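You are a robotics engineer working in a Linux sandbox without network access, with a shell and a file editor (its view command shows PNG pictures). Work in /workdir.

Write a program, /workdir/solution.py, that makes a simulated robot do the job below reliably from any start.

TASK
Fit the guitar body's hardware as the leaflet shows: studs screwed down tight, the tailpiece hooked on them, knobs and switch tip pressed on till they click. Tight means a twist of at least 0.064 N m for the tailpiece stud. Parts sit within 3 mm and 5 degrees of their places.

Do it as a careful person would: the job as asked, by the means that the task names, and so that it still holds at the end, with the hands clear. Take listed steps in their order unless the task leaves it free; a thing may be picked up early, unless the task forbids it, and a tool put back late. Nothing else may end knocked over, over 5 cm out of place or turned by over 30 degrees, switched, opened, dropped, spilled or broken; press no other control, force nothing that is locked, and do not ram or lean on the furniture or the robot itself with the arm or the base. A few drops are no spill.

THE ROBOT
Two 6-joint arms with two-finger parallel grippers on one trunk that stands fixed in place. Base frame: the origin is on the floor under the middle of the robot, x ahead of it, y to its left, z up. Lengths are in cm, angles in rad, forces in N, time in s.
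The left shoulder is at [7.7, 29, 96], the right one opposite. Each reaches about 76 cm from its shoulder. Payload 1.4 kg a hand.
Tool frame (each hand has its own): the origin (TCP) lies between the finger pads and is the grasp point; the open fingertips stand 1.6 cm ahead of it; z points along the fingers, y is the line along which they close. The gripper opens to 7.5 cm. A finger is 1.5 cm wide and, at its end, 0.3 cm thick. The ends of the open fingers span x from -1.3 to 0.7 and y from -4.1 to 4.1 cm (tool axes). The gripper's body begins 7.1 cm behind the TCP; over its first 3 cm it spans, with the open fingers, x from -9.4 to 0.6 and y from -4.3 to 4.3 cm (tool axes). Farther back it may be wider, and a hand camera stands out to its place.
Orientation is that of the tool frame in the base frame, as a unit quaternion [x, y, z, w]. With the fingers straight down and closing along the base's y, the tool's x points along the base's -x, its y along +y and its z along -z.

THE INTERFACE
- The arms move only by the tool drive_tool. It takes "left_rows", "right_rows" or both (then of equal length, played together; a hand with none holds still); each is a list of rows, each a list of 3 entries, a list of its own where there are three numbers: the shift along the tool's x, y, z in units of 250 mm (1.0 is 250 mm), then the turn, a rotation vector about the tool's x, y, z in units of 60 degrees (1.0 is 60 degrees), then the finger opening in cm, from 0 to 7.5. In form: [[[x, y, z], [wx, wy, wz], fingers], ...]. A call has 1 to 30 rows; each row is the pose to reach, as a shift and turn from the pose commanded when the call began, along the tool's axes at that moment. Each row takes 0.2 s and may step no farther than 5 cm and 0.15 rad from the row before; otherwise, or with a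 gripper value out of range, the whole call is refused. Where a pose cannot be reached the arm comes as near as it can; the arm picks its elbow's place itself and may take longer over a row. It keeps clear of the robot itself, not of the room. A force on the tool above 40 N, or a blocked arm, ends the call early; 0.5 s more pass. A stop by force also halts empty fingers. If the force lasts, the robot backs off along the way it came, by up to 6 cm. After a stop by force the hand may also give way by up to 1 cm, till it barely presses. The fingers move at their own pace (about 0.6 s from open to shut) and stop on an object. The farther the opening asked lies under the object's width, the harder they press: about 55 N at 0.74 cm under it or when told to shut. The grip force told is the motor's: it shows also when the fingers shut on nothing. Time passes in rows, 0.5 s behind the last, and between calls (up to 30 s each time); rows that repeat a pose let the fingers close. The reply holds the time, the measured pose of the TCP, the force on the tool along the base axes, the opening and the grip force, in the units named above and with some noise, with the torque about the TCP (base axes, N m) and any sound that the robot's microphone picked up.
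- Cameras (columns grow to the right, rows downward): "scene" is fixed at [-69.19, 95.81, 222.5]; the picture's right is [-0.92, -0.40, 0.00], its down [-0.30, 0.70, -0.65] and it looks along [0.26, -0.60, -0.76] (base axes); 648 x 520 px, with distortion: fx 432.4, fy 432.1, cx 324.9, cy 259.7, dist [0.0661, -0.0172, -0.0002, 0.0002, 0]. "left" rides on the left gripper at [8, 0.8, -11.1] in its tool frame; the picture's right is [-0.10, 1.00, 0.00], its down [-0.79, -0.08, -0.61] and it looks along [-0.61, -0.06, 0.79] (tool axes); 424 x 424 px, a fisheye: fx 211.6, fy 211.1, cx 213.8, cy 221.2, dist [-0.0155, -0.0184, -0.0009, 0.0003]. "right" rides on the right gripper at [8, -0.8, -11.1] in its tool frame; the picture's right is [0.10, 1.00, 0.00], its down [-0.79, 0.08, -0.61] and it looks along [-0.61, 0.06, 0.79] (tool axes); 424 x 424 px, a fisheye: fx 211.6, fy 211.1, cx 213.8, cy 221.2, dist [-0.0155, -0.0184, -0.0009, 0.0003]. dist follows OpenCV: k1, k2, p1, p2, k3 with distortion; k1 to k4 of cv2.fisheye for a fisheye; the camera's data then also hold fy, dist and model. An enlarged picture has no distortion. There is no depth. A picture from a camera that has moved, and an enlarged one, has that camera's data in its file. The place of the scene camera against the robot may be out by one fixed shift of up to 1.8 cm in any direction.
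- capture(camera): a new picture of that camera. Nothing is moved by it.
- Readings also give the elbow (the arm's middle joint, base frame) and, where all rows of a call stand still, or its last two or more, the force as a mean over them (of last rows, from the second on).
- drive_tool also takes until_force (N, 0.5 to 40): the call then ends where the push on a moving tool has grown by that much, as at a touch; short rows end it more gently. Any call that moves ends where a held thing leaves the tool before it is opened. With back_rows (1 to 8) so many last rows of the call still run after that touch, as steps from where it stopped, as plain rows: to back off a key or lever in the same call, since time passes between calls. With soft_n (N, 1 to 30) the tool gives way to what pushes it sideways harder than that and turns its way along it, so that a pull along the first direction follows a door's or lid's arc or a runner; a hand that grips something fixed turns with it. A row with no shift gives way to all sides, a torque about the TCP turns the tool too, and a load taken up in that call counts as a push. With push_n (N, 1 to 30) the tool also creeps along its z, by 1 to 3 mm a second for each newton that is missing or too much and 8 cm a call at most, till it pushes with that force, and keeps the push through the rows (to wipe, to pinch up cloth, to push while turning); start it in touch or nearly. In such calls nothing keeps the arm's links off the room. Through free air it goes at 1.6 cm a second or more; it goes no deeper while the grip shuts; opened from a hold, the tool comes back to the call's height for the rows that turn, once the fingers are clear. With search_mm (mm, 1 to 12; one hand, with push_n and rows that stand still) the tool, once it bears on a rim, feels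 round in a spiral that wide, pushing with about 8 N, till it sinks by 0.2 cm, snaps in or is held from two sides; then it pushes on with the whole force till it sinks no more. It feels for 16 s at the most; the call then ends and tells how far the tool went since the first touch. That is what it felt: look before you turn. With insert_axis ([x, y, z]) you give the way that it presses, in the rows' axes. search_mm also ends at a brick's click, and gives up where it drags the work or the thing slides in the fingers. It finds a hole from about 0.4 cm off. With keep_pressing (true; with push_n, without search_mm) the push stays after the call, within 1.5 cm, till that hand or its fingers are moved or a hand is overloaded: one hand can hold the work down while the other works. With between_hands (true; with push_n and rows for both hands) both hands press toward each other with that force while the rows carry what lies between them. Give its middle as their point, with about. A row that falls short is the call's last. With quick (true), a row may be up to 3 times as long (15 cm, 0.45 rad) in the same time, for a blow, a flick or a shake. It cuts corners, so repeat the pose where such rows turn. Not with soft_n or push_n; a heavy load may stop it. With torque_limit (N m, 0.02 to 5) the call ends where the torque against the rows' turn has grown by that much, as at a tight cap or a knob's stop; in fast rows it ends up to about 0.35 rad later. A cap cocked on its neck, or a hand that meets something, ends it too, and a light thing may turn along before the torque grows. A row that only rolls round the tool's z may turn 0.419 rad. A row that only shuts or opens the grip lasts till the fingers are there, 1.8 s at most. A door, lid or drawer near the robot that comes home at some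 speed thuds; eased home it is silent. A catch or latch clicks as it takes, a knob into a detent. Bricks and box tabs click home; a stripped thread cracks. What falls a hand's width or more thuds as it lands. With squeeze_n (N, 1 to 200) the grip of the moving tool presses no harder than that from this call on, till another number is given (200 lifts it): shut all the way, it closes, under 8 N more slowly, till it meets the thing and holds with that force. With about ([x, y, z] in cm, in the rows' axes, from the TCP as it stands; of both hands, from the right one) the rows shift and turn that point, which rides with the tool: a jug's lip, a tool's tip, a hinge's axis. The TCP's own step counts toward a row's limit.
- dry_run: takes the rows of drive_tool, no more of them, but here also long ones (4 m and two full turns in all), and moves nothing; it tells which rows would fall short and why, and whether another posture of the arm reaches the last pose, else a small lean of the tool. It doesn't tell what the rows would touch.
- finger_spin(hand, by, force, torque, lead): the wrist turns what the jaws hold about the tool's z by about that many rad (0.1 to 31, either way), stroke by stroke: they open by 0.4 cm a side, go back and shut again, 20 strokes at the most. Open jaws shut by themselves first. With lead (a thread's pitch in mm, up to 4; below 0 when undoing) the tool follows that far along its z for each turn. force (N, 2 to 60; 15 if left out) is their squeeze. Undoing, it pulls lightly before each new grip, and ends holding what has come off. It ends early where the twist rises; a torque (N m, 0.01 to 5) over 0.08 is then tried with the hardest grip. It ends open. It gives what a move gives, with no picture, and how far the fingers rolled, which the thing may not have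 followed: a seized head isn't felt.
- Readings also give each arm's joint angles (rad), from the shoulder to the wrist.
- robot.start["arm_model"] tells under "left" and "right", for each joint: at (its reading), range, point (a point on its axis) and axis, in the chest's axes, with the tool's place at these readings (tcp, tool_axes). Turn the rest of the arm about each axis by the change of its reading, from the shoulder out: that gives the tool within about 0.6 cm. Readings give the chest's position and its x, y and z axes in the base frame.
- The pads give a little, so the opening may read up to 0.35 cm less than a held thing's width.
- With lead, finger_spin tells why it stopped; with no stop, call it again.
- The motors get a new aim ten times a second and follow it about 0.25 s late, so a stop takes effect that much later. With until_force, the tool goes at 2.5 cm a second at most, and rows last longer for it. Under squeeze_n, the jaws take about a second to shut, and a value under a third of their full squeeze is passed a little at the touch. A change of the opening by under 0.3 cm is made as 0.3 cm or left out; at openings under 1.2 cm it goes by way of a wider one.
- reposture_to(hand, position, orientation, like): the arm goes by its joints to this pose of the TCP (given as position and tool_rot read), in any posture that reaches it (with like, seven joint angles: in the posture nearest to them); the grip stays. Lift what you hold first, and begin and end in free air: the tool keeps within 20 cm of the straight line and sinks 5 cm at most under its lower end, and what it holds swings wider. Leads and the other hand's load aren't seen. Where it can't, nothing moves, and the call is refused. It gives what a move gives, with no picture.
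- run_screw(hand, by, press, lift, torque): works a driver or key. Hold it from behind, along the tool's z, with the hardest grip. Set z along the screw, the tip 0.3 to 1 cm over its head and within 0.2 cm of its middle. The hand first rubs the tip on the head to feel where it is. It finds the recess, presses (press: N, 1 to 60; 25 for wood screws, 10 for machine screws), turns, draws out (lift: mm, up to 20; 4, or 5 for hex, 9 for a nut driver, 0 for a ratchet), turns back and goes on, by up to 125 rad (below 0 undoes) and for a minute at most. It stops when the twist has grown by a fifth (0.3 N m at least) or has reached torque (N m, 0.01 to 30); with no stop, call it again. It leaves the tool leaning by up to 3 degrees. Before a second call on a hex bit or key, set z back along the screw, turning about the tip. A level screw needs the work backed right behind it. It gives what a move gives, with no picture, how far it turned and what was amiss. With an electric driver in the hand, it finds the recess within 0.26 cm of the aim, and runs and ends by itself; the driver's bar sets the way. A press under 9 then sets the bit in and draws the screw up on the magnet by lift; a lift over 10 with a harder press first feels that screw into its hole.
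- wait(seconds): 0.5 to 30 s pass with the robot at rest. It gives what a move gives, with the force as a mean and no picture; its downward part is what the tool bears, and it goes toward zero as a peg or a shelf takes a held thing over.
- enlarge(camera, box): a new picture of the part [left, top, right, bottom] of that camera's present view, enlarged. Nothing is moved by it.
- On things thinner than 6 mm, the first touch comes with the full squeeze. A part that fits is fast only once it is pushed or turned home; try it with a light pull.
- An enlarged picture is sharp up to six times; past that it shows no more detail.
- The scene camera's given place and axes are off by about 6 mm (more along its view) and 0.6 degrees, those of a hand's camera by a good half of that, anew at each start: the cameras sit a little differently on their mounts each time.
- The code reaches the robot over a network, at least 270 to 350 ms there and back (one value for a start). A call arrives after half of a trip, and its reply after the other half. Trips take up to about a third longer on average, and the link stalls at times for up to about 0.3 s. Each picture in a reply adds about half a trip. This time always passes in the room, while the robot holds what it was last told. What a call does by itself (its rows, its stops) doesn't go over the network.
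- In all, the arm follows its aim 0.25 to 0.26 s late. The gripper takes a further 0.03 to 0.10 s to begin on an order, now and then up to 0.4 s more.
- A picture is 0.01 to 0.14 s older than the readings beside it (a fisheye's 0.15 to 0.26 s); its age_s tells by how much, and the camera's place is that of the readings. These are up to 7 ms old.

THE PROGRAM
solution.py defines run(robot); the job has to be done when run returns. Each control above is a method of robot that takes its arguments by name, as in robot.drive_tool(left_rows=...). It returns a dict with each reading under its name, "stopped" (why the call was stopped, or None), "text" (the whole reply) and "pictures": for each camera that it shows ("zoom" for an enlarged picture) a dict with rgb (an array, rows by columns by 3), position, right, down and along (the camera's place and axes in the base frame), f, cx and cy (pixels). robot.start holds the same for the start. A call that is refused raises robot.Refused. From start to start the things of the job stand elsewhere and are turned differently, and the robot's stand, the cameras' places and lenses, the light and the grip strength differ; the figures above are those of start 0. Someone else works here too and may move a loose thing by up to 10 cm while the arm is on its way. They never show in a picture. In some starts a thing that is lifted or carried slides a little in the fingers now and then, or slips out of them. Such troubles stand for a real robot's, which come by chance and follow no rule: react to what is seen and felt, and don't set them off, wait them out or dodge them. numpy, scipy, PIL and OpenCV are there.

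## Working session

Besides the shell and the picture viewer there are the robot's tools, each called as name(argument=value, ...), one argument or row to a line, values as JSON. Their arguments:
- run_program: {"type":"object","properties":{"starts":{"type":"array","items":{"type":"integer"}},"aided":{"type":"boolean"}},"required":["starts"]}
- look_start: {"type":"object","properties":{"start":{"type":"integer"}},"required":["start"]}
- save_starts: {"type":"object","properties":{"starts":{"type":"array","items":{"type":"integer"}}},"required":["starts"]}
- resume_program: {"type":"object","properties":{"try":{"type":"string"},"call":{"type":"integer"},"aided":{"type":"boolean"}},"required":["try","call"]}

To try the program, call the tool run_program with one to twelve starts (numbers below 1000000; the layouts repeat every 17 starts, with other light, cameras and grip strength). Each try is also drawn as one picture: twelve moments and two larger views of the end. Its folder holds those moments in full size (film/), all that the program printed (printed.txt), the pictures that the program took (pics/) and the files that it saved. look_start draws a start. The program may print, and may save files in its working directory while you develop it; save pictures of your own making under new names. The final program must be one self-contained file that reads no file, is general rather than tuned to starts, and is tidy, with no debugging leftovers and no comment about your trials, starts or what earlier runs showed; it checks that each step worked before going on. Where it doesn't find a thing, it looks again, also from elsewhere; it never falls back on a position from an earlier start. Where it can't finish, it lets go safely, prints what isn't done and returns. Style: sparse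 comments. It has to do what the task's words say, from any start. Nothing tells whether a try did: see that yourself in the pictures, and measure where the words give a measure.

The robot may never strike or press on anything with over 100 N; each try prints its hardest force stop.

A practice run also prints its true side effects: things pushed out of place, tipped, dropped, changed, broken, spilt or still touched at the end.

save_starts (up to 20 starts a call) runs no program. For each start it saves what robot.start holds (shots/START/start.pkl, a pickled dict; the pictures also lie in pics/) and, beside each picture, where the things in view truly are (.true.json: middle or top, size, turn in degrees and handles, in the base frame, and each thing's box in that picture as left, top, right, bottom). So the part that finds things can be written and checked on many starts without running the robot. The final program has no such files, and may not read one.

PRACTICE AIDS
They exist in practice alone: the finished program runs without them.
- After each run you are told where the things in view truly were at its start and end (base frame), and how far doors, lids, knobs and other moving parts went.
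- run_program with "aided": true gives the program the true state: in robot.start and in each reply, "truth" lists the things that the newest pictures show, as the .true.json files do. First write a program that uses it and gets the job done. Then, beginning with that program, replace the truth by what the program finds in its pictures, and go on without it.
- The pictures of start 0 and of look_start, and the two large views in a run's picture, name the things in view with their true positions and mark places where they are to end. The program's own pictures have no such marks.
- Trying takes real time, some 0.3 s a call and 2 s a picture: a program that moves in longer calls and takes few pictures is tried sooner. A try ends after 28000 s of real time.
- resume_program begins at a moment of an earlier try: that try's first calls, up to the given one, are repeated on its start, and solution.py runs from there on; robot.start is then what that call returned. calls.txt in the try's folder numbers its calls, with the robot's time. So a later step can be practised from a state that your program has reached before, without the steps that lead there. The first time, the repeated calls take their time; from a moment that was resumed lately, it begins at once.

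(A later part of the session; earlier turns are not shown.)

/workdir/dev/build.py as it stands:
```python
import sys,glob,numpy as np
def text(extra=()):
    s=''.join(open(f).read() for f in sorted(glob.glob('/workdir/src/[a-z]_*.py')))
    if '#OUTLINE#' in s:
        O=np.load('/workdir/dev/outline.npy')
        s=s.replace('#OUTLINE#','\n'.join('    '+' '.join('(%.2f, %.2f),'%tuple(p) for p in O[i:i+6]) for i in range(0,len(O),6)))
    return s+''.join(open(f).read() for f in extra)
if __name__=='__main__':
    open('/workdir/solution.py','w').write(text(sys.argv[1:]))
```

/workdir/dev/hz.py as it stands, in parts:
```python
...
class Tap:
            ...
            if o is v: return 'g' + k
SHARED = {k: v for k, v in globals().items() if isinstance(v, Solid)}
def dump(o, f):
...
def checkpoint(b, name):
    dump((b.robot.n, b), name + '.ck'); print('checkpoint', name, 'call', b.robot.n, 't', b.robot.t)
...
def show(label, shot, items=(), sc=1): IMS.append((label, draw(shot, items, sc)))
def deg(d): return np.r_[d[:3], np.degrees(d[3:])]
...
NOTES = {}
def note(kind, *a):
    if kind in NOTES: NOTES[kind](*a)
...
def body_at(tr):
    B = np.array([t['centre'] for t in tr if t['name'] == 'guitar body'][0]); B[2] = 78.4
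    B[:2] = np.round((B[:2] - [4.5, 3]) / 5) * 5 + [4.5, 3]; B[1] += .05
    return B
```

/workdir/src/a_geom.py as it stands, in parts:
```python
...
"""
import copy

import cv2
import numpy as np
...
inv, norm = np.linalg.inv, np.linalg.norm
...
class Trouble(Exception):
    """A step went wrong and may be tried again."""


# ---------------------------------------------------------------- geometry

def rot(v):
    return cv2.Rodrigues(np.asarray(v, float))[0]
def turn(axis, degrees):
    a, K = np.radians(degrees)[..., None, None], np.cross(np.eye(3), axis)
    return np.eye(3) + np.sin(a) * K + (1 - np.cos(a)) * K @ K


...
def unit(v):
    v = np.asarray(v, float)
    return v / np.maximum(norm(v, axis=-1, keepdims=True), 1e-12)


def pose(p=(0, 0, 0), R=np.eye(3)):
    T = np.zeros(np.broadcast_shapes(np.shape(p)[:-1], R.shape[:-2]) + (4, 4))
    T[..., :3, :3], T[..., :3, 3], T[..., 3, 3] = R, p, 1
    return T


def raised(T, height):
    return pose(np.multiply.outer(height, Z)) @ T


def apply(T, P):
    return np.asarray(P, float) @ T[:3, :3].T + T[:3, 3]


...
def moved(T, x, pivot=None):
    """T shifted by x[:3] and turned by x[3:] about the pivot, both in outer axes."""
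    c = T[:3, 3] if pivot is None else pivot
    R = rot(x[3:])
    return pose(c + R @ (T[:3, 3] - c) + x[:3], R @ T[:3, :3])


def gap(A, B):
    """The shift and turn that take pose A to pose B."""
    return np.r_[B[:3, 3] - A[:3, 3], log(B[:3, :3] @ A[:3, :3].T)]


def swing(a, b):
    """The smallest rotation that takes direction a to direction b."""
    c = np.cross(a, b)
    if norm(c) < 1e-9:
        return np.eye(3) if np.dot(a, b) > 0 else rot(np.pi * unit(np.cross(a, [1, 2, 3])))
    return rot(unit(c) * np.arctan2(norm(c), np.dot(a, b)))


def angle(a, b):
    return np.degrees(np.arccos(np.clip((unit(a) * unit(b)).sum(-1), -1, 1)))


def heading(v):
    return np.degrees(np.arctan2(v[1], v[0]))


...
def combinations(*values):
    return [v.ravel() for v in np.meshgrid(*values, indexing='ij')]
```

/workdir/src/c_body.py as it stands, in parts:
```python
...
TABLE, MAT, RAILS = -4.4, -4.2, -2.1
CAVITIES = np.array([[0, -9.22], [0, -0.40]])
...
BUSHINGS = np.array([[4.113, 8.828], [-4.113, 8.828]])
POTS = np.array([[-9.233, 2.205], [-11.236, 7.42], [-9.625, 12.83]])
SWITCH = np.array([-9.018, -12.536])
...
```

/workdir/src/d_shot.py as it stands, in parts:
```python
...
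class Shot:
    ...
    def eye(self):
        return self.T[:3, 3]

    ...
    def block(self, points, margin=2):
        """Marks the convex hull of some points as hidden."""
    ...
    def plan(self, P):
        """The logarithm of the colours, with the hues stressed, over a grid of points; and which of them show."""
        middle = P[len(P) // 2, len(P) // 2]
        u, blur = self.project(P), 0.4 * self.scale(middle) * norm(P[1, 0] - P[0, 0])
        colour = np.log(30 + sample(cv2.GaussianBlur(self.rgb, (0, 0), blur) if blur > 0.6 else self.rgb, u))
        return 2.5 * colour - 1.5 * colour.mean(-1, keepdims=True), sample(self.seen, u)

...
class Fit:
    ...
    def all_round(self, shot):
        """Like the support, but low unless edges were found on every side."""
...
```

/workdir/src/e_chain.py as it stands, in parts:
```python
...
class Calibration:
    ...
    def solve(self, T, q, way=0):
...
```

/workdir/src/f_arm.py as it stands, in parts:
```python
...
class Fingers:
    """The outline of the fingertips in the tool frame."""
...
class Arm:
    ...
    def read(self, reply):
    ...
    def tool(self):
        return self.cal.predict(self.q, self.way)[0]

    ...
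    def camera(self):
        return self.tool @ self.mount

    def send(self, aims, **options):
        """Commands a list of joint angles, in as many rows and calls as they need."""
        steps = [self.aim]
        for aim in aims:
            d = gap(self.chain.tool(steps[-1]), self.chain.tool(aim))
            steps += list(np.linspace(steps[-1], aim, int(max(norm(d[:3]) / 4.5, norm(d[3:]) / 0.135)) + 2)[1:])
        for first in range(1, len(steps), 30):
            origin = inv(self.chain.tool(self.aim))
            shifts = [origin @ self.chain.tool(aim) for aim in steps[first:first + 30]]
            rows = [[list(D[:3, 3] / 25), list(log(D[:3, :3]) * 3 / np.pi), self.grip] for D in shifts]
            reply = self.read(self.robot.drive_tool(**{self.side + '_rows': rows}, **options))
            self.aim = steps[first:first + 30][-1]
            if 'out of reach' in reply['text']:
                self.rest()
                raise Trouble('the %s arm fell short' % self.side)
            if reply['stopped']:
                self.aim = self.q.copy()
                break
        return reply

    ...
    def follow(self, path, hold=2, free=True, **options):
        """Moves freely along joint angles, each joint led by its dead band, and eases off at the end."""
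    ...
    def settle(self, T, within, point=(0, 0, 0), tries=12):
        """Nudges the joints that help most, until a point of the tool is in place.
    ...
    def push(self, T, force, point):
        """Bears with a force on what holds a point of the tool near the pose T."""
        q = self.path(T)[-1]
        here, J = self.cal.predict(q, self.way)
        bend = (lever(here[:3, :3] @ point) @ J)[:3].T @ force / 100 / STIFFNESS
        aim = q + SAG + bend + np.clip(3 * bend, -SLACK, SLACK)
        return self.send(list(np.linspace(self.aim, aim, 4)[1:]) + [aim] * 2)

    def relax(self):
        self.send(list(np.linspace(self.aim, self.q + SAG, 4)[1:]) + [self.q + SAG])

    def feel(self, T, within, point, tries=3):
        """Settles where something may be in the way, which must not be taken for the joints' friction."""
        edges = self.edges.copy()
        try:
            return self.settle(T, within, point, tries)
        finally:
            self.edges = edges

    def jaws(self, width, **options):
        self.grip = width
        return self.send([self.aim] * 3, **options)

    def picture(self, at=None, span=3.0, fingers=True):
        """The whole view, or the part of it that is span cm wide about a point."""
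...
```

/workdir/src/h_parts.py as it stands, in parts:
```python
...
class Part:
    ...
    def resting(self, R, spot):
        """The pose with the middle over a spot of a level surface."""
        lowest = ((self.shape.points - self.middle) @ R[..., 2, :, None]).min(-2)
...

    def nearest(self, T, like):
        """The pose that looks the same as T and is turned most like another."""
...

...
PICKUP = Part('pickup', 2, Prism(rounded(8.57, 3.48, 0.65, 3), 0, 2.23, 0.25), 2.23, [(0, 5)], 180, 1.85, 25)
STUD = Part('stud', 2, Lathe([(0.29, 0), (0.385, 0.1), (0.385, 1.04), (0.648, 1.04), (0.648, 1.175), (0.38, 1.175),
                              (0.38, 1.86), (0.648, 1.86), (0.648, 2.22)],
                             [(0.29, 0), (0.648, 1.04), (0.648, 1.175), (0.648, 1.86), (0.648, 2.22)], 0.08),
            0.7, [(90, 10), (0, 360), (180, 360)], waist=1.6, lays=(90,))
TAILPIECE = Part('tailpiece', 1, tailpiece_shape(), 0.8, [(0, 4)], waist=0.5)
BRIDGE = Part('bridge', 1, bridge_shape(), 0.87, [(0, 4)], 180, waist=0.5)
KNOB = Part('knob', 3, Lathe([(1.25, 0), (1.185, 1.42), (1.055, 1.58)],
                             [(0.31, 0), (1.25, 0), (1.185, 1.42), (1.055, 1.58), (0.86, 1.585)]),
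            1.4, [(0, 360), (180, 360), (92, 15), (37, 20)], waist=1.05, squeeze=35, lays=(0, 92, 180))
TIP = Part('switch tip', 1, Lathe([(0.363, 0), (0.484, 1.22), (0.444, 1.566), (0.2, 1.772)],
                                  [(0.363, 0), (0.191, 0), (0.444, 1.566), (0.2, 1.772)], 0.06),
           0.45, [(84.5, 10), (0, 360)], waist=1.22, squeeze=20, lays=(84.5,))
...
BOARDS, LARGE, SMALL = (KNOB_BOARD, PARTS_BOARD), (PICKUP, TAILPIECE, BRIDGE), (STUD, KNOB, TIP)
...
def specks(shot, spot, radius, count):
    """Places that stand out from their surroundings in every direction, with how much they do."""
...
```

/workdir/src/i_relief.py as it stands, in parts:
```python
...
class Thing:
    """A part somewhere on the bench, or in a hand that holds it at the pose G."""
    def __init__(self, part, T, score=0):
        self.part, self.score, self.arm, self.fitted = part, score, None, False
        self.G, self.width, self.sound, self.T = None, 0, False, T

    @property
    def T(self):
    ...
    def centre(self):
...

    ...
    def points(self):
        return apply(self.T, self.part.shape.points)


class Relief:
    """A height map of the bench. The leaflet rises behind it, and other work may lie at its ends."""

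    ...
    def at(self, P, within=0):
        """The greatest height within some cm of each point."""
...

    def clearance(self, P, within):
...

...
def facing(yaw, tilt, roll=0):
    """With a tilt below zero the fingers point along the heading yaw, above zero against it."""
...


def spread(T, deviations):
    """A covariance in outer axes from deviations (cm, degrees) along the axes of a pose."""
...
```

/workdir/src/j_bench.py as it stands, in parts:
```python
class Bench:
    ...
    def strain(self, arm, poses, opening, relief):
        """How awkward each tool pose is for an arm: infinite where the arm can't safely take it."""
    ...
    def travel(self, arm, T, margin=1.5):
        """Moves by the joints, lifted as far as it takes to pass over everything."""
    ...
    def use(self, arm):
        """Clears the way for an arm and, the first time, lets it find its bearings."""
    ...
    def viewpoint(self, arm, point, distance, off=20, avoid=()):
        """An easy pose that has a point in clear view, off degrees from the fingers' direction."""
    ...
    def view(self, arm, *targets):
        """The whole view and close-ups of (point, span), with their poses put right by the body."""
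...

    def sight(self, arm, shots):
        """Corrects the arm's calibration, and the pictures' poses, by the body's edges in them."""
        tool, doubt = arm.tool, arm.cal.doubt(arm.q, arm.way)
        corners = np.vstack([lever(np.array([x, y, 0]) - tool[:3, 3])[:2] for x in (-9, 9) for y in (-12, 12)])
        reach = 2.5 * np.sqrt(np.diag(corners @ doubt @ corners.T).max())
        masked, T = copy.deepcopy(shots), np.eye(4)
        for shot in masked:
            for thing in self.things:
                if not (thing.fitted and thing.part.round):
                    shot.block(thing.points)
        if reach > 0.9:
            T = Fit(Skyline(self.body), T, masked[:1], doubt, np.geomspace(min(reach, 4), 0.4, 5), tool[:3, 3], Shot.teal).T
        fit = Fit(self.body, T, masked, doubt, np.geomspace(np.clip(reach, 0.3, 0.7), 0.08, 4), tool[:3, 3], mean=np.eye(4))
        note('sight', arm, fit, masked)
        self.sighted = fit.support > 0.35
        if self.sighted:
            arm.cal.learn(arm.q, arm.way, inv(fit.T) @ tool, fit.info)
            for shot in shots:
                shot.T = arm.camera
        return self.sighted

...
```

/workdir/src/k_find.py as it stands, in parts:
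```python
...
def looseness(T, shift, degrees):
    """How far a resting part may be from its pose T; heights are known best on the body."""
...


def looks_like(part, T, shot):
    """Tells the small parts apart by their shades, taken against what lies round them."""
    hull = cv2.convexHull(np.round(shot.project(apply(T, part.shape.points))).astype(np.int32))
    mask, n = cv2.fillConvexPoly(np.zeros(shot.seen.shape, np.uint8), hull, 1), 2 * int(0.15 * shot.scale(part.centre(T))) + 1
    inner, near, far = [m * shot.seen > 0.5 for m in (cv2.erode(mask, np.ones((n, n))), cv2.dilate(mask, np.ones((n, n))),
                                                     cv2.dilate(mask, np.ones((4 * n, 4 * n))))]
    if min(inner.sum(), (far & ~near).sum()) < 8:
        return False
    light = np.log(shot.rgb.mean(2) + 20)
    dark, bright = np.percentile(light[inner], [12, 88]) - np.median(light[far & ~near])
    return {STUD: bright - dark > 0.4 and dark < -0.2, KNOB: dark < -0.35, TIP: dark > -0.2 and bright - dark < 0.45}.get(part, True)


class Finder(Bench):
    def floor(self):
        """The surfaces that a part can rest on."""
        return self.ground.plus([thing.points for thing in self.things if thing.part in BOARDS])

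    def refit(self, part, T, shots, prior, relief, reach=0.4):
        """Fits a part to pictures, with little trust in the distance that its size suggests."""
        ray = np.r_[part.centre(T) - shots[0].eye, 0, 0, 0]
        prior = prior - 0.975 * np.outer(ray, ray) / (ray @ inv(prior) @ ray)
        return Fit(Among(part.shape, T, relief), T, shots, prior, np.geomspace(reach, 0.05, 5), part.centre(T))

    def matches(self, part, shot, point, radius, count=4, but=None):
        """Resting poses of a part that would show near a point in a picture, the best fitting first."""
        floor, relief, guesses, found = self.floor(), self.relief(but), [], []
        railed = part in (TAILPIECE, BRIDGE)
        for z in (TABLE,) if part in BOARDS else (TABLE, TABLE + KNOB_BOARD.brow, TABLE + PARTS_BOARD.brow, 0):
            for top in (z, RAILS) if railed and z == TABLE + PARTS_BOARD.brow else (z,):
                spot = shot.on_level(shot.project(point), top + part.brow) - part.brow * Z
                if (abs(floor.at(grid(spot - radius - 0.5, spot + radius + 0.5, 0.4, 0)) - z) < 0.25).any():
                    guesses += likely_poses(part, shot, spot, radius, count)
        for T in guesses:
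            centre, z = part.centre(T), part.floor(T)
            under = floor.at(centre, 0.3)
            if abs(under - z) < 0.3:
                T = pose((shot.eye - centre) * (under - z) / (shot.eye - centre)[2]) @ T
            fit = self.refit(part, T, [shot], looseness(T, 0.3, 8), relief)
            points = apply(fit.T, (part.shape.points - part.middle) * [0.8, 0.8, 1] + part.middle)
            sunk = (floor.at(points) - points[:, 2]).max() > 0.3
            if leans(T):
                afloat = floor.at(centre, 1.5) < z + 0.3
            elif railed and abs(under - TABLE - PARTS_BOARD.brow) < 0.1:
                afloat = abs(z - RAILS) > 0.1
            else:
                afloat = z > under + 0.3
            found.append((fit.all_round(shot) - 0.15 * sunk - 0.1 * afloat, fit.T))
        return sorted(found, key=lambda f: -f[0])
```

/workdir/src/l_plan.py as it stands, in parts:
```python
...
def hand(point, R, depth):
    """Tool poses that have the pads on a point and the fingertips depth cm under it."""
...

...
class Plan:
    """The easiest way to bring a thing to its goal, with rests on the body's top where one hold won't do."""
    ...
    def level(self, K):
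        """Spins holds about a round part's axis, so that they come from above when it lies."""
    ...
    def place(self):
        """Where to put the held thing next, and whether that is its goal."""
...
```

View /workdir/dev/m.png

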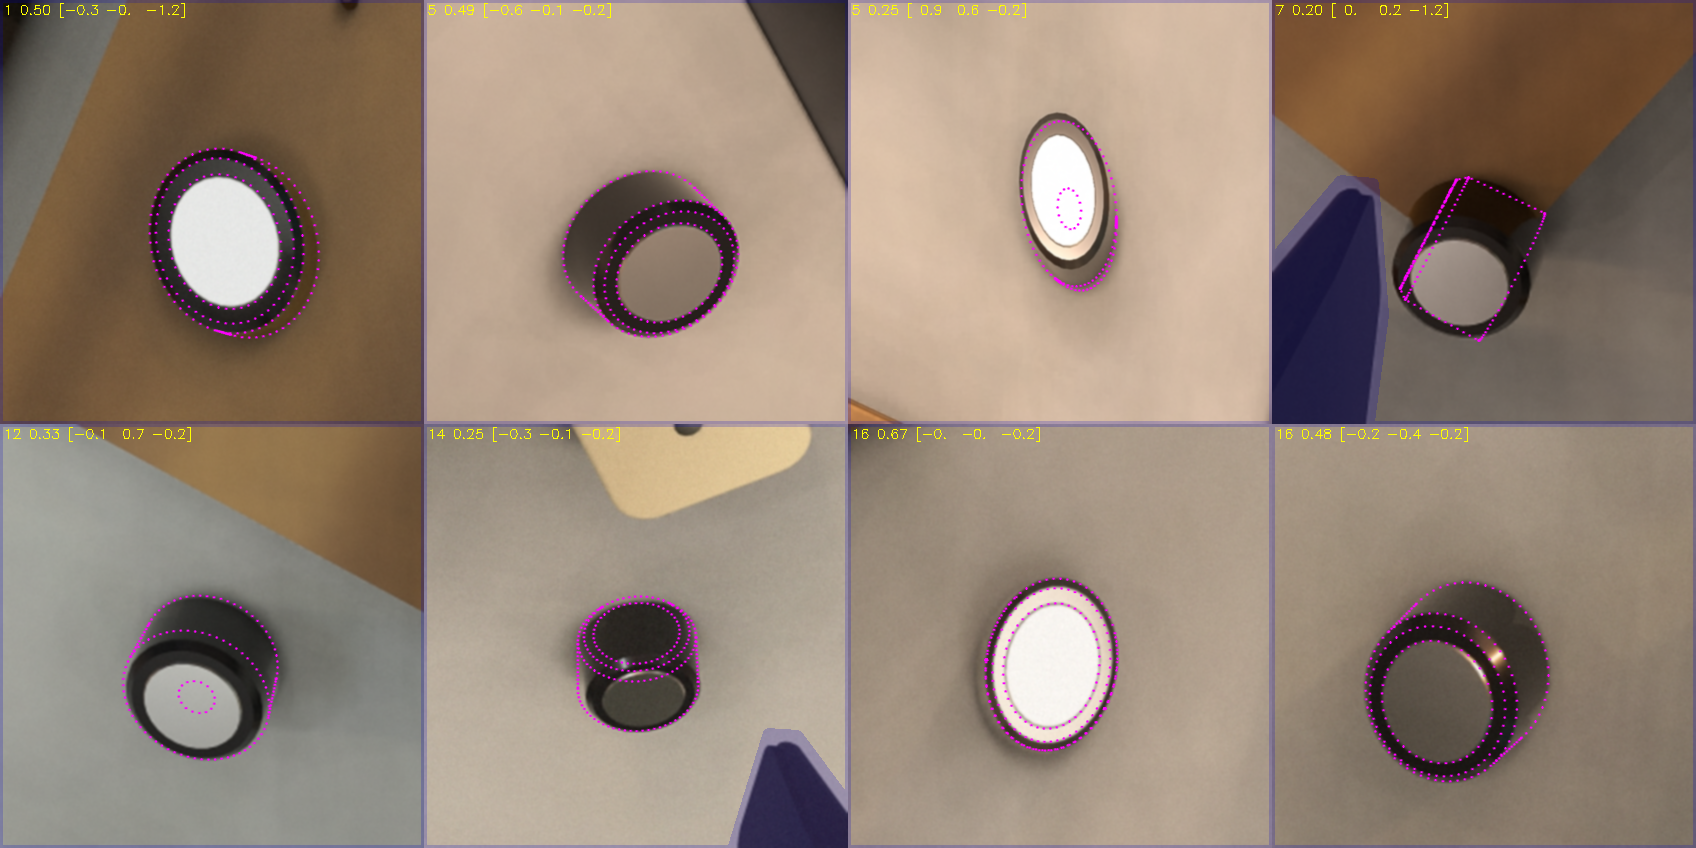

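```bash
cd /workdir && python3 - <<'E'
def sub(p,a,b):
    s=open(p).read(); assert a in s,(p,a); open(p,'w').write(s.replace(a,b))
p='src/k_find.py'
sub(p,'''            found.append((fit.all_round(shot) - 0.15 * sunk - 0.1 * afloat, fit.T))
        return sorted(found, key=lambda f: -f[0])
''','''            score = fit.all_round(shot) * (1.27 if part is STUD else 1) - 0.15 * sunk - 0.1 * afloat
            if score > 0.2:
                found.append((score - 0.17 * (part in SMALL and not looks_like(part, fit.T, shot)), fit.T))
        return sorted(found, key=lambda f: -f[0]) or [(0, np.eye(4))]

    def missing(self, part):
        return part.count - sum(thing.part is part for thing in self.things)

    def known(self, point):
        return (any(thing.near(point, 0.6) for thing in self.things if thing.part not in BOARDS)
                or any(norm(point[:2] - at) < 1.3 for at, _ in self.body.fittings))

    def nearer(self, point):
        return min(self.arms, key=lambda arm: norm((apply(arm.cal.base, arm.chain.points[1]) - point)[:2]) - 12 * (arm is self.busy))

    def leads(self, shot, spot):
        """Points of a whole view that are worth a close-up, with the parts that may lie there."""
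        floor, levels = self.floor(), np.arange(0, TABLE - 0.1, -0.2)[:, None]
        for part in filter(self.missing, LARGE):
            for score, T in self.matches(part, shot, spot, 13, 3):
                if score > 0.36:
                    yield part.centre(T), (part,)
        for score, point in specks(shot, spot, 14, 14) if any(map(self.missing, SMALL)) else ():
            line = shot.eye + (point - shot.eye) * (levels + 0.6 - shot.eye[2]) / (point - shot.eye)[2]
            point = line[np.argmax(floor.at(line) > levels[:, 0] - 0.1)]
            on_bench = -21.5 < point[0] < 32 and -50 < point[1] < 38.6 + self.lost
            if score > 0.095 and on_bench and (point[2] < 0 or self.lost):
                yield point, SMALL

    def scan(self, spot):
        """Looks over the bench round a spot, from a new side if it has been seen before."""
        arm, eyes = self.nearer(spot), self.eyes.setdefault(tuple(spot), [])
        self.use(arm)
        self.travel(arm, self.viewpoint(arm, spot, 27, 8, eyes))
        shot = self.view(arm)[0]
        eyes.append(shot.eye)
        for part in BOARDS:
            old = [thing for thing in self.things if thing.part is part]
            score, T = self.matches(part, shot, spot, 13, 4, *old)[0]
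            if score > max([0.55] + [thing.score for thing in old]):
                self.things = [thing for thing in self.things if thing not in old] + [Thing(part, T, score)]
        for point, parts in self.leads(shot, spot):
            if self.known(point) or sum(norm(point - p) < 1 for p in self.duds) >= len(eyes):
                continue
            close = arm.picture(point, 2.5 + 1.1 * max(part.shape.span for part in parts))
            score, T, part = max(((*self.matches(part, close, point, 1.4)[0], part) for part in parts), key=lambda m: m[0])
            note('lead', self, close, point, part, score, T)
            if score > 0.43 and not self.known(part.centre(T)):
                self.things.append(Thing(part, part.nearest(T, np.eye(4)), score))
            else:
                self.duds.append(point)

    def survey(self):
        for side in (1, -1):
            for x, y in ((-11, 27), (5, 30), (20, 27)):
                with suppress(Trouble):
                    self.scan(np.array([x, y * side, TABLE]))

    def find(self, part, near):
        """A loose part of a kind; if none is known, it is sought all over the bench, first near a point."""
        spots = [np.array([x, y * side, z]) for side in (1, -1) for x, y, z in
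                 ((-11, 27, TABLE), (5, 30, TABLE), (20, 27, TABLE), (-9, 41, TABLE), (10, 41, TABLE),
                  (18, 11, TABLE), (-16, 12, TABLE), (0, 8, 0))]
        tries = {i: norm(spot - near) + 12 * len(self.eyes.get(tuple(spot), ())) * (not self.lost) for i, spot in enumerate(spots)}
        for _ in range(2 * len(spots)):
            loose = [thing for thing in self.things if thing.part is part and not thing.fitted]
            if loose:
                return min(loose, key=lambda t: t.centre[0] + 60 * t.failures - 100 * min(t.score, 0.55))
            i = min(tries, key=tries.get)
            tries[i] += 45
            with suppress(Trouble):
                self.scan(spots[i])
        raise Hopeless('no %s is to be seen' % part.name)

    def locate(self, thing):
        """Takes a good look at a resting thing, and forgets it if it is not there."""
        arm, part = self.nearer(thing.centre), thing.part
        self.use(arm)
        self.travel(arm, self.viewpoint(arm, thing.centre, 12 + part.shape.span * 0.6, 12, thing.eyes[-2:]))
        whole, close = self.view(arm, (thing.centre, 3 + 1.1 * part.shape.span))
        for board in self.things:
            if board.part in BOARDS and board.near(thing.centre, 5):
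                fit = self.refit(board.part, board.T, [whole], looseness(board.T, 0.3, 1), self.relief(board), 0.8)
                board.T = fit.T if fit.support > 0.55 else board.T
        fit = self.refit(part, thing.T, [close], spread(np.eye(4), [0.3, 0.3, 0.2, 6, 6, 8]), self.relief(thing), 0.6)
        score, T = max(self.matches(part, close, thing.centre, 1.3, 4, thing)[0], (fit.all_round(close) - 0.08, fit.T),
                       key=lambda m: m[0])
        note('locate', self, thing, close, score, T)
        if score < 0.36:
            self.forget(thing)
        thing.T = part.nearest(T, thing.T)

    def forget(self, thing):
        self.lost, self.duds = 8, []
        self.things.remove(thing)
        raise Trouble('the %s is gone' % thing.part.name)
''')
sub(p,'''class Finder(Bench):
''','''class Finder(Bench):
    def __init__(self, robot):
        super().__init__(robot)
        self.eyes, self.duds, self.lost = {}, [], 0

''')
sub(p,"    return {STUD: bright - dark > 0.4 and dark < -0.2, KNOB: dark < -0.35, TIP: dark > -0.2 and bright - dark < 0.45}.get(part, True)",
      "    return {STUD: bright - dark > 0.4 and dark < -0.2, KNOB: dark < -0.35, TIP: dark > -0.2 and bright - dark < 0.45}[part]")
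sub('src/a_geom.py','import copy\n','import copy\nfrom contextlib import suppress\n')
sub('src/a_geom.py','''tried again."""
''','''tried again."""


class Hopeless(Exception):
    """A step can't be done."""
''')
sub('src/i_relief.py','''        self.G, self.width, self.sound, self.T = None, 0, False, T
''','''        self.G, self.width, self.sound, self.T = None, 0, False, T
        self.failures, self.eyes, self.shunned = 0, [], []
''')
sub('src/i_relief.py','''        return apply(self.T, self.part.shape.points)
''','''        return apply(self.T, self.part.shape.points)

    def near(self, point, margin):
        return norm(np.maximum(abs(apply(inv(self.T), point) - self.part.middle) - self.part.size / 2, 0)) < margin
''')
E
cat > src/m_work.py <<'E'
# ---------------------------------------------------------------- handling

TIPS = np.array([0, 0, 1.5])


class Handler(Finder):
    def close_up(self, thing):
        return thing.centre, 1.2 + 1.2 * thing.part.shape.span

    def grab(self, thing, plan):
        part = thing.part
        self.locate(thing)
        arm, K, opening, sound = plan.pick(thing.shunned)
        self.use(arm)
        thing.shunned.append(thing.T @ K)
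        arm.jaws(opening)
        hover = 0.35 + thing.points[:, 2].max() - apply(thing.T @ K, Fingers(0).points())[:, 2].min()
        self.travel(arm, raised(thing.T @ K, hover), 1)
        close, relief = self.view(arm, self.close_up(thing))[1], self.relief(thing)
        fit = self.refit(part, thing.T, [close], looseness(thing.T, 0.25, 3), relief, 0.7)
        note('hover', self, thing, close, fit)
        if fit.all_round(close) < 0.2:
            raise Trouble('the %s is not under the hand' % part.name)
        thing.T = part.nearest(fit.T, thing.T)
        H = thing.T @ K
        arm.settle(raised(H, hover), [0.15, 0.15, 0.3, 1, 1, 2], TIPS, 3)
        arm.line(raised(H, 0.2))
        arm.feel(H, [0.08, 0.08, 0.05, 0.7, 0.7, 1.5], TIPS, 4)
        note('down', self, arm, H)
        arm.jaws(0, squeeze_n=part.squeeze)
        if arm.width < 0.6 * part.size.min():
            arm.jaws(opening)
            arm.line(raised(arm.tool, 2))
            raise Trouble('the fingers missed the %s' % part.name)
        T, arm.held, thing.arm, thing.width = thing.T, thing, arm, arm.width
        thing.T = T
        arm.line(raised(arm.tool, 2))
        thing.G = self.squeezed(thing)
        self.regard(thing, arm.picture(*self.close_up(thing)), 0.15)
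        thing.shunned.pop()

    def squeezed(self, thing):
        """The pose in the hand after the pads have centred the part and turned it flat to themselves."""
        G, part = thing.G, thing.part
        if part.round:
            ends = abs(thing.width - part.size[2]) < abs(thing.width - part.size[0]) and abs(G[1, 2]) > 0.5
            R = swing(G[:3, 2], np.sign(G[1, 2]) * Y if ends else unit(G[:3, 2] * [1, 0, 1]))
        else:
            R = swing(G[:3, 1], np.sign(G[1, 1]) * Y)
        pivot = apply(G, part.waist * Z)
        G = pose(pivot, R) @ pose(-pivot) @ G
        return pose(-part.centre(G)[1] * Y) @ G

    def regard(self, thing, shot, slack=0.05):
        """Finds the held part in the fingers, where it may have slid."""
        arm, part, T = thing.arm, thing.part, thing.T
        if arm.width < 0.6 * part.size.min():
            self.release(thing, 3)
            self.forget(thing)
        relief, prior = self.relief(), spread(arm.tool, [slack, 0.05, slack, 1.5, 25 * slack, 1.5])
        fit = self.refit(part, T, [shot], prior, relief, 3 * slack + 0.1)
        score = fit.all_round(shot)
        note('regard', self, thing, shot, fit, score)
        if score < 0.4:
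            prior, pivot = spread(arm.tool, [0.4, 0.1, 0.4, 5, 10, 5]), apply(arm.tool, 1.2 * Z)
            starts = [moved(T, np.r_[arm.tool[:3, :3] @ [x, 0, z], arm.tool[:3, 1] * a], pivot) for x, z, a in
                      zip(*combinations((-0.5, 0, 0.5), (-0.4, 0, 0.4), (-0.5, -0.25, 0, 0.25, 0.5)))]
            other = max((self.refit(part, U, [shot], prior, relief) for U in starts), key=lambda f: f.all_round(shot))
            note('regard', self, thing, shot, other, other.all_round(shot))
            if other.all_round(shot) > score + 0.08:
                fit, score = other, other.all_round(shot)
        if score > 0.2:
            thing.T = part.nearest(fit.T, T)
        square = abs(thing.G[1, 2]) < 0.12 and (part.round or abs(thing.G[1, 0]) < 0.12)
        thing.sound = square and score > 0.2

    def watch(self, thing):
        self.regard(thing, self.view(thing.arm, self.close_up(thing))[1])

    def release(self, thing, rise=2.5):
        arm = thing.arm
        T, thing.arm, arm.held = thing.T, None, None
        thing.T = T
        arm.jaws(min(max(arm.width, thing.width) + 0.9, 7.5))
        arm.line(raised(arm.tool, rise))

    def lay(self, thing, T):
        """Sets the held thing down on the body's top, to be taken anew."""
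        arm, part = thing.arm, thing.part
        self.travel(arm, raised(T, 1.2) @ inv(thing.G), 1)
        self.watch(thing)
        H = raised(arm.tool, -part.floor(thing.T))
        if not part.round or abs(T[2, 2]) > 0.97:
            H = part.nearest(T, thing.T) @ inv(thing.G) if not part.round else part.resting(
                swing(thing.T[:3, 2], T[:3, 2]) @ thing.T[:3, :3], part.centre(T) * [1, 1, 0]) @ inv(thing.G)
        H = raised(H, max(0, 0.05 - apply(H, Fingers(arm.width + 0.9).points()[:52])[:, 2].min()))
        arm.line(raised(H, 0.2))
        arm.feel(H, [0.2, 0.2, 0.05, 1.5, 1.5, 4], TIPS)
        self.release(thing)
        thing.eyes, thing.shunned = [], []
E
cat > dev/e32.py <<'E'
def near_truth(b,th):
    ts=[t for t in b.robot.truth if 'centre' in t and t['name'].endswith(th.part.name)]
    if not ts or not hasattr(b,'B'): return ''
    t=min(ts,key=lambda t:norm(np.array(t['centre'])-b.B-th.centre)); return 'true-est %s y%d t%d'%(np.round(np.array(t['centre'])-b.B-th.centre,2),t['yaw'],t['tilt'])
def desc(H): return 'y%d t%d r%d'%(heading(np.cross(H[:3,1],Z)),np.degrees(np.arctan2(H[2,0],-H[2,2])),np.degrees(np.arcsin(H[2,1])))
def pz(th): return '%s ax h%d t%.1f'%(np.round(th.centre,2),heading(th.T[:3,2 if th.part.round else 0]),angle(th.T[:3,2],Z))
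def _lead(b,close,point,part,score,T):
    if score>.3: print('  lead',part.name,'%.2f'%score,np.round(part.centre(T),1))
def _locate(b,th,close,score,T):
    t=Thing(th.part,T); print('  locate',th.part.name,'%.2f'%score,pz(t),near_truth(b,t),'#%d'%b.robot.n); show('loc %.2f'%score,close,[(th.part.shape,T)])
def _hover(b,th,close,fit):
    print('  hover %.2f'%fit.all_round(close),np.round(deg(fit.x),2)); show('hover',close,[(th.part.shape,fit.T)])
def _regard(b,th,shot,fit,score):
    A=th.arm; d=gap(th.G,inv(A.tool)@fit.T); print('  regard %.2f w%.2f'%(score,A.width),np.round(deg(d),2),near_truth(b,Thing(th.part,fit.T)),'#%d'%b.robot.n); show('reg %.2f'%score,shot,[(th.part.shape,fit.T),(b.body,np.eye(4))])
def _sight(arm,fit,shots):
    if fit.support<.5 or norm(fit.x[:3])>.25: print('      sight %s %.2f n=%d' % (arm.side[0], fit.support, len(fit.hits)), np.round(deg(fit.x), 2))
NOTES.update(lead=_lead,locate=_locate,hover=_hover,regard=_regard,sight=_sight,
  down=lambda b,A,H: print('  down',np.round(deg(gap(H,A.tool)),2)),
  pick=lambda s,cost,arm,K,o,r: print('  pick %s %.1f %s o%.1f %s'%(arm.side[0],cost,desc(s.thing.T@K),o,'s'*int(r))))
def boot(robot):
    b=Fitter(Tap(robot))
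    if 'truth' in robot.start: b.B=body_at(robot.start['truth'])
    return b
E
cat src/m_work.py | head -5
```

```text
# ---------------------------------------------------------------- handling

TIPS = np.array([0, 0, 1.5])
```

```bash
cd /workdir && python3 - <<'E'
def sub(p,a,b):
    s=open(p).read(); assert a in s,(p,a); open(p,'w').write(s.replace(a,b))
p='src/m_work.py'; s=open(p).read(); a=s.index("    def lay(self")
s=s[:a]+'''    def carry(self, thing, T):
        G = thing.G
        self.travel(thing.arm, T @ inv(G), 1)
        self.watch(thing)
        if norm(gap(G, thing.G) * [1, 1, 1, 3, 3, 3]) > 0.5:
            raise Trouble('the %s slid in the fingers' % thing.part.name)

    def holding(self, thing, T):
        """The tool pose that has the held thing at T."""
        return thing.part.nearest(T, thing.T) @ inv(thing.G)

    def lay(self, thing, T):
        """Sets the held thing down on the body's top, to be taken anew."""
        arm = thing.arm
        self.carry(thing, raised(T, 1.2))
        H = self.holding(thing, T)
        H = raised(H, max(0, 0.05 - self.relief().clearance(apply(H, Fingers(arm.width + 0.9).points()), 0).min()))
        arm.line(raised(H, 0.2))
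        arm.feel(H, [0.3, 0.3, 0.05, 2, 2, 5], TIPS)
        self.release(thing)
        thing.eyes, thing.shunned = [], []

    def feed(self, thing, goal, mouth, enough, depth):
        """Lowers the held part into or onto its fitting, by depth cm from the mouth if it goes."""
        arm, part = thing.arm, thing.part
        fine = np.array([0.04, 0.04, 0.07, 0.8, 0.8, 4 if part.round else 0.3])

        def at(z, offset=0):
            return self.holding(thing, pose(offset + (z - goal[2, 3]) * Z) @ goal)

        self.carry(thing, raised(goal, mouth + 1 - goal[2, 3]))
        across = unit(arm.tool[:3, 1] * [1, 1, 0])
        for a, b in ((0, 0), (1, 0), (-1, 0), (0, 1), (0, -1), (2, 0), (-2, 0)):
            offset = 0.11 * (a * np.cross(across, Z) + b * across)
            arm.line(at(mouth + 0.3, offset))
            arm.settle(at(mouth + 0.25, offset), 2 * fine, thing.G[:3, 3], 4)
            self.watch(thing)
            if not thing.sound:
                break
            arm.settle(at(mouth + 0.15, offset), fine, thing.G[:3, 3], 8)
            for z in np.linspace(mouth - 0.1, mouth - depth, 2 + int(depth / 0.3)):
                arm.feel(at(z, offset * (z > mouth - enough)), fine * (1 if z > mouth - enough else 2), thing.G[:3, 3])
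                note('feed', self, thing, goal, z)
                if thing.T[2, 3] > z + 0.2:
                    break
            for force in (3, 6):
                if thing.T[2, 3] > mouth - max(enough, depth - 0.4):
                    arm.push(at(thing.T[2, 3], offset), -force * Z, thing.G[:3, 3])
                    arm.relax()
                    note('feed', self, thing, goal, -force)
            self.watch(thing)
            if thing.T[2, 3] < mouth - enough and norm((thing.T - goal)[:2, 3]) < 0.25:
                return self.release(thing)
            arm.line(raised(arm.tool, max(0.1, mouth + 0.3 - thing.T[2, 3])))
        thing.sound = False
        raise Trouble('the %s did not go in' % part.name)

    def hook(self, thing, goal):
        """Slides the tailpiece's slots onto the necks of the studs, gently enough not to shift the body."""
        arm, fine = thing.arm, np.array([0.04, 0.1, 0.03, 0.7, 0.4, 0.5])

        def at(y, z):
            return self.holding(thing, pose([0, y, z]) @ goal)

        self.carry(thing, pose([0, 1.7, 1.8]) @ goal)
        for z in (0, 0.07, -0.06, 0.13):
            arm.line(at(1.7, 0.3))
            arm.feel(at(1.6, z + 0.05), 2 * fine, thing.G[:3, 3], 4)
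            self.watch(thing)
            arm.feel(at(1.5, z), fine, thing.G[:3, 3], 6)
            for y in (1.15, 0.8, 0.45, 0.1):
                arm.feel(at(y, z), fine, thing.G[:3, 3])
                note('feed', self, thing, goal, y)
                if thing.T[1, 3] > goal[1, 3] + y + 0.3:
                    break
            for force in (2, 4):
                arm.push(at(thing.T[1, 3] - goal[1, 3], z), -force * Y, thing.G[:3, 3])
                note('feed', self, thing, goal, -force)
            arm.relax()
            self.watch(thing)
            if thing.T[1, 3] < goal[1, 3] + 0.15:
                return self.release(thing)
        arm.line(at(1.7, 0.2))
        thing.sound = False
        raise Trouble('the tailpiece did not go on')

    def inspect(self, arm, thing, goal):
        """How far above its goal a part sits on its fitting."""
        part, relief = thing.part, self.relief(thing)
        close = self.view(arm, self.close_up(thing))[1]
        fits = [self.refit(part, raised(goal, height), [close], spread(goal, [0.06, 0.06, 0.3, 2, 2, 1.5]), relief)
                for height in (0, 0.35, 0.7, 1.05)]
        fit = max(fits, key=lambda f: f.all_round(close))
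        note('inspect', self, thing, goal, close, fit)
        if fit.all_round(close) > 0.27:
            thing.T = fit.T
            error = gap(goal, fit.T)
            if norm(error[:2]) < 0.25 and np.degrees(norm(error[3:5 if part.round else 6])) < (9 if part.round else 4):
                return error[2]
        thing.fitted = False
        raise Trouble('the %s is not in its place' % part.name)


# ---------------------------------------------------------------- the job

class Fitter(Handler):
    def put(self, part, goal, seat):
        """Fetches a part of a kind and seats it; if that goes wrong, tries again from where things then are."""
        thing, near, plan = None, self.busy.tool[:3, 3], None
        for _ in range(16):
            try:
                if not (thing and thing.arm):
                    last, thing = thing, self.find(part, thing.centre if thing else near)
                    plan = plan if thing is last else Plan(self, thing, goal)
                    self.grab(thing, plan)
                arm, (T, final) = thing.arm, plan.place()
                if not final:
                    self.lay(thing, T)
                    continue
                seat(thing, T)
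                if self.inspect(arm, thing, T) < (1.2 if part.round else 0.25):
                    thing.fitted = True
                    return thing
            except Trouble as trouble:
                print('again:', trouble)
                if thing:
                    thing.failures += 1
                    thing.eyes.append(self.busy.camera[:3, 3])
        raise Hopeless('the %s would not go in' % part.name)

    def screw(self, thing, goal):
        """Turns a stud down, stroke by stroke, until the fingers slip on it."""
        options, relief = [], self.relief(thing)
        for arm in self.arms:
            out = heading(goal[:3, 3] - apply(arm.cal.base, arm.chain.points[1]))
            for lean in (0, 3, 6, 9, 12):
                R = turn(level(out - 90), lean) @ facing(out + np.linspace(97, -97, 10), 0)
                H = pose(goal[:3, 3] + 1.47 * Z - R @ [-0.05, 0, 1.7], R)
                options.append((np.minimum(self.strain(arm, H, 2.6, relief), 50).mean() + lean / 8, arm, H))
        _, arm, H = min(options, key=lambda o: o[0])
        self.use(arm)
        arm.jaws(2.6)
        self.travel(arm, raised(H[0], 2.2), 1)
        height, lags = self.inspect(arm, thing, goal), []
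        arm.line(raised(H[0], height))
        arm.settle(raised(H[0], height), [0.12, 0.12, 0.1, 2, 2, 5], TIPS, 3)

        def stroke(poses, **options):
            path = [arm.q]
            for T in poses:
                path.append(arm.cal.solve(T, path[-1], arm.way))
            return arm.follow(path[2:], quick=True, **options)

        for _ in range(20):
            arm.jaws(0, squeeze_n=30)
            if arm.width < 0.9:
                break
            lower = max(height - 0.068, 0)
            stroke(raised(H, np.linspace(height, lower, len(H)) - 0.08), free=False)
            lags.append(arm.q[5] - arm.aim[5])
            note('stroke', self, arm, lags)
            height = lower
            arm.jaws(2.6)
            if len(lags) > 1 and min(lags[-2:]) > np.percentile(lags, 25) + 0.009:
                break
            stroke(raised(H[::-1], height))
        arm.jaws(2.6)
        arm.line(raised(arm.tool, 2.5))
        self.inspect(arm, thing, goal)

    def press(self, thing, goal):
        """Presses on a part with shut fingers until it clicks."""
        R = facing(*combinations(range(-180, 180, 15), (-12, -6, 0)))
        H, relief = hand(apply(goal, thing.part.size * Z), R, 0), self.relief(thing)
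        options = [(cost, arm, T) for arm in self.arms
                   for cost, T in zip(self.strain(arm, H, 0, relief) + 5 * abs(R[:, 2, 0]) + (arm is not self.busy), H)]
        _, arm, H = min(options, key=lambda o: o[0])
        self.use(arm)
        arm.jaws(0, squeeze_n=20)
        self.travel(arm, raised(H, 3), 1)
        height = self.inspect(arm, thing, goal)
        arm.line(raised(H, height + 0.3))
        arm.settle(raised(H, height + 0.15), [0.06, 0.06, 0.1, 2, 2, 5], TIPS, 5)
        arm.feel(raised(H, height - 0.1), [0.06, 0.06, 0.1, 2, 2, 5], TIPS, 2)
        arm.heard = ''
        for force in (6, 12, 18, 24, 30, 36):
            arm.push(raised(H, np.clip(gap(H, arm.tool)[2], 0.1, height)), -force * Z, TIPS)
            note('press', self, arm, H, force)
            if arm.heard:
                break
        arm.relax()
        arm.line(raised(H, 3))
        self.inspect(arm, thing, goal)
'''
open(p,'w').write(s)
sub('src/f_arm.py','''            steps += list(np.linspace(steps[-1], aim, int(max(norm(d[:3]) / 4.5, norm(d[3:]) / 0.135)) + 2)[1:])
''','''            count = max(norm(d[:3]) / 4.5, norm(d[3:]) / (0.42 if options.get('quick') else 0.135))
            steps += list(np.linspace(steps[-1], aim, int(count) + 2)[1:])
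''')
sub('src/j_bench.py','''                if not (thing.fitted and thing.part.round):
                    shot.block(thing.points)
''','''                shot.block(thing.points)
''')
E
cat >> dev/e32.py <<'E'
def _feed(b,th,goal,z): print('   feed %.2f'%z,np.round(deg(gap(th.part.nearest(goal,th.T),th.T)),2),'z %.2f'%th.T[2,3],np.round(th.arm.force),'#%d'%b.robot.n)
def _inspect(b,th,goal,close,fit):
    print('  inspect %.2f'%fit.all_round(close),np.round(deg(gap(goal,fit.T)),2),near_truth(b,Thing(th.part,fit.T)),'#%d t%d'%(b.robot.n,b.robot.t)); show('insp',close,[(th.part.shape,fit.T),(b.body,np.eye(4))])
NOTES.update(feed=_feed,inspect=_inspect,stroke=lambda b,A,l: print('%.0f/%.2f'%(l[-1]*1000,b.robot.r[A.side+'_torque'][2]),end=' '),
  press=lambda b,A,H,f: print('   press',f,np.round(gap(H,A.tool)[:3],2),np.round(A.force),A.heard))
def steps(b):
    S=[]
    for c in CAVITIES: S.append(lambda c=c: b.put(PICKUP,pose(np.r_[c,-1.2]),lambda th,T: b.feed(th,T,0,.5,1.05)))
    for c in BUSHINGS:
        S.append(lambda c=c: setattr(b,'last',b.put(STUD,pose(np.r_[c,-.18]),lambda th,T: b.feed(th,T,.12,.15,.3))))
        S.append(lambda c=c: b.screw(b.last,pose(np.r_[c,-.92])))
    S.append(lambda: b.put(TAILPIECE,pose([0,8.92,.14]),b.hook))
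    S.append(lambda: b.put(BRIDGE,pose([0,4.216,.7]),lambda th,T: b.feed(th,T,1.64,.5,.9)))
    for c in POTS: S.append(lambda c=c: b.put(KNOB,pose(np.r_[c,.31]),lambda th,T: b.feed(th,T,1.43,.35,.8)))
    for c in POTS: S.append(lambda c=c: b.press(min(b.things,key=lambda t:norm(t.centre[:2]-c)),pose(np.r_[c,.31])))
    S.append(lambda: setattr(b,'last',b.put(TIP,pose(np.r_[SWITCH,.76]),lambda th,T: b.feed(th,T,1.91,.35,.8))))
    S.append(lambda: b.press(b.last,pose(np.r_[SWITCH,.76])))
    return S
def play(b,first,last=99):
    for k,s in list(enumerate(steps(b)))[first:last]:
        print('== step',k,'real %d'%(time.time()-T0)); s(); checkpoint(b,'s%d'%(k+1))
T0=time.time()
E
cat > dev/e33.py <<'E'
@guarded
def run(robot):
    b=boot(robot); b.survey(); print([(t.part.name,round(t.score,2)) for t in b.things]); checkpoint(b,'s0'); play(b,0,4)
E
sed -i 's/isinstance(v, Solid)}/isinstance(v, (Solid, Part))}/' dev/hz.py
python3 dev/build.py dev/hz.py dev/e32.py dev/e33.py && python3 -c "import solution"
```

```text
(no output)
```

run_program(
  starts=[2],
  aided=true,
)

```text
start 2: the program ran to its end; ended at 590 s after 311 calls; force stops 0; side effects: none; picture: runs/036_start2/film.png
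truly, at the start (base frame, cm): soapbar pickup middle [44.7, -28.7, 75.1], turned -94.0 degrees; soapbar pickup middle [48.0, -35.2, 75.1], turned -94.0 degrees; tailpiece middle [46.5, 24.1, 77.0], turned -90.0 degrees; bridge middle [46.5, 29.5, 76.9], turned -90.0 degrees; tailpiece stud middle [22.8, 22.2, 74.6], turned 99.0 degrees; control knob middle [21.6, -37.1, 74.8], turned -108.0 degrees; control knob middle [21.5, -28.2, 74.8], turned 9.0 degrees; control knob middle [37.3, -45.7, 74.8], turned 35.0 degrees; knob board middle [31.5, -31.5, 74.8], turned -90.0 degrees; guitar body middle [39.5, -2.0, 77.3], turned -90.0 degrees; parts board middle [40.0, 27.0, 75.1], turned -90.0 degrees
truly, at the end (base frame, cm): soapbar pickup middle [39.5, -11.2, 78.3], turned -90.0 degrees; soapbar pickup middle [39.6, -2.4, 78.3], turned -90.0 degrees; tailpiece middle [46.5, 24.1, 77.0], turned -90.0 degrees; bridge middle [46.5, 29.5, 76.9], turned -90.0 degrees; tailpiece stud middle [43.6, 6.8, 78.6], turned 111.0 degrees; control knob middle [21.6, -37.1, 74.8], turned -108.0 degrees; control knob middle [21.5, -28.2, 74.8], turned 9.0 degrees; control knob middle [37.3, -45.7, 74.8], turned 35.0 degrees; guitar body middle [39.5, -2.0, 77.3], turned -90.0 degrees; parts board middle [40.0, 27.0, 75.1], turned -90.0 degrees; bass ukulele neck middle [29.0, -69.5, 75.4], turned -90.0 degrees; leaflet middle [71.6, -6.6, 87.3], turned -92.0 degrees; knob board middle [31.5, -31.5, 74.8], turned -90.0 degrees; purple power plug middle [38.5, 48.5, 74.6], turned -90.0 degrees
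own [-0.02  0.02  0.06 -0.08 -0.13 -0.07]
  regard 0.68 w1.20 [ 0.04  0.02  0.06 -0.95  3.4  -0.85] true-est [-0.25  0.16  0.04] y50 t90 #225
  regard 0.67 w1.20 [-0.01 -0.06 -0.01  1.33 -0.39  1.16] true-est [ 0.02 -0.07  0.35] y111 t1 #229
  regard 0.72 w1.18 [-0.02 -0.03 -0.01  0.63 -0.45  0.54] true-est [ 0.01 -0.06  0.43] y111 t1 #234
   feed 0.02 [ 0.02 -0.01  0.13  0.58  0.12 -0.  ] z -0.05 [-2. -1.  1.] #245
   feed -0.08 [ 0.02 -0.01  0.13  0.58  0.12 -0.  ] z -0.05 [-2. -1.  1.] #245
   feed -0.18 [ 0.07 -0.04  0.02  0.51 -0.42 -0.  ] z -0.16 [ 1. -0.  2.] #248
  regard 0.66 w1.18 [ 0.05  0.07  0.04 -1.32  1.55 -1.13] true-est [-0.01 -0.04  0.43] y111 t1 #250
  inspect 0.57 [-0.01  0.06 -0.18  2.03 -0.44 -0.02] true-est [ 0.01 -0.1   0.15] y111 t0 #254 t432
checkpoint s3 call 254 t 432.2
== step 3 real 368
  inspect 0.73 [ 0.03  0.04  0.78  1.43 -1.05  0.01] true-est [-0.02 -0.09 -0.07] y111 t0 #258 t439
25/0.11 26/0.10 24/0.11 26/0.08 24/0.10 24/0.08 24/0.06 20/0.08 24/0.11 22/0.10 24/0.09 43/0.33    #311 stopped in row 10 (left hand): the held thing left the tool; the commanded pose is now the measured one
Traceback (most recent call last):
  File "solution.py", line 1830, in run
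    try: f(robot)
         ~^^^^^^^
  File "solution.py", line 1897, in run
    b=boot(robot); b.survey(); print([(t.part.name,round(t.score,2)) for t in b.things]); checkpoint(b,'s0'); play(b,0,4)
                                                                                                              ~~~~^^^^^^^
  File "solution.py", line 1893, in play
    print('== step',k,'real %d'%(time.time()-T0)); s(); checkpoint(b,'s%d'%(k+1))
                                                   ~^^
  File "solution.py", line 1883, in <lambda>
    S.append(lambda c=c: b.screw(b.last,pose(np.r_[c,-.92])))
                         ~~~~~~~^^^^^^^^^^^^^^^^^^^^^^^^^^^^
  File "solution.py", line 1742, in screw
    stroke(raised(H, np.linspace(height, lower, len(H)) - 0.08), free=False)
    ~~~~~~^^^^^^^^^^^^^^^^^^^^^^^^^^^^^^^^^^^^^^^^^^^^^^^^^^^^^^^^^^^^^^^^^^
  File "solution.py", line 1735, in stroke
    return arm.follow(path[2:], quick=True, **options)
           ~~~~~~~~~~^^^^^^^^^^^^^^^^^^^^^^^^^^^^^^^^^
  File "solution.py", line 729, in follow
    raise Trouble('the %s arm was held up (%s)' % (self.side, reply['stopped']))
<run_path>.Trouble: the left arm was held up (stopped in row 10 (left hand): the held thing left the tool; the commanded pose is now the measured one)
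```

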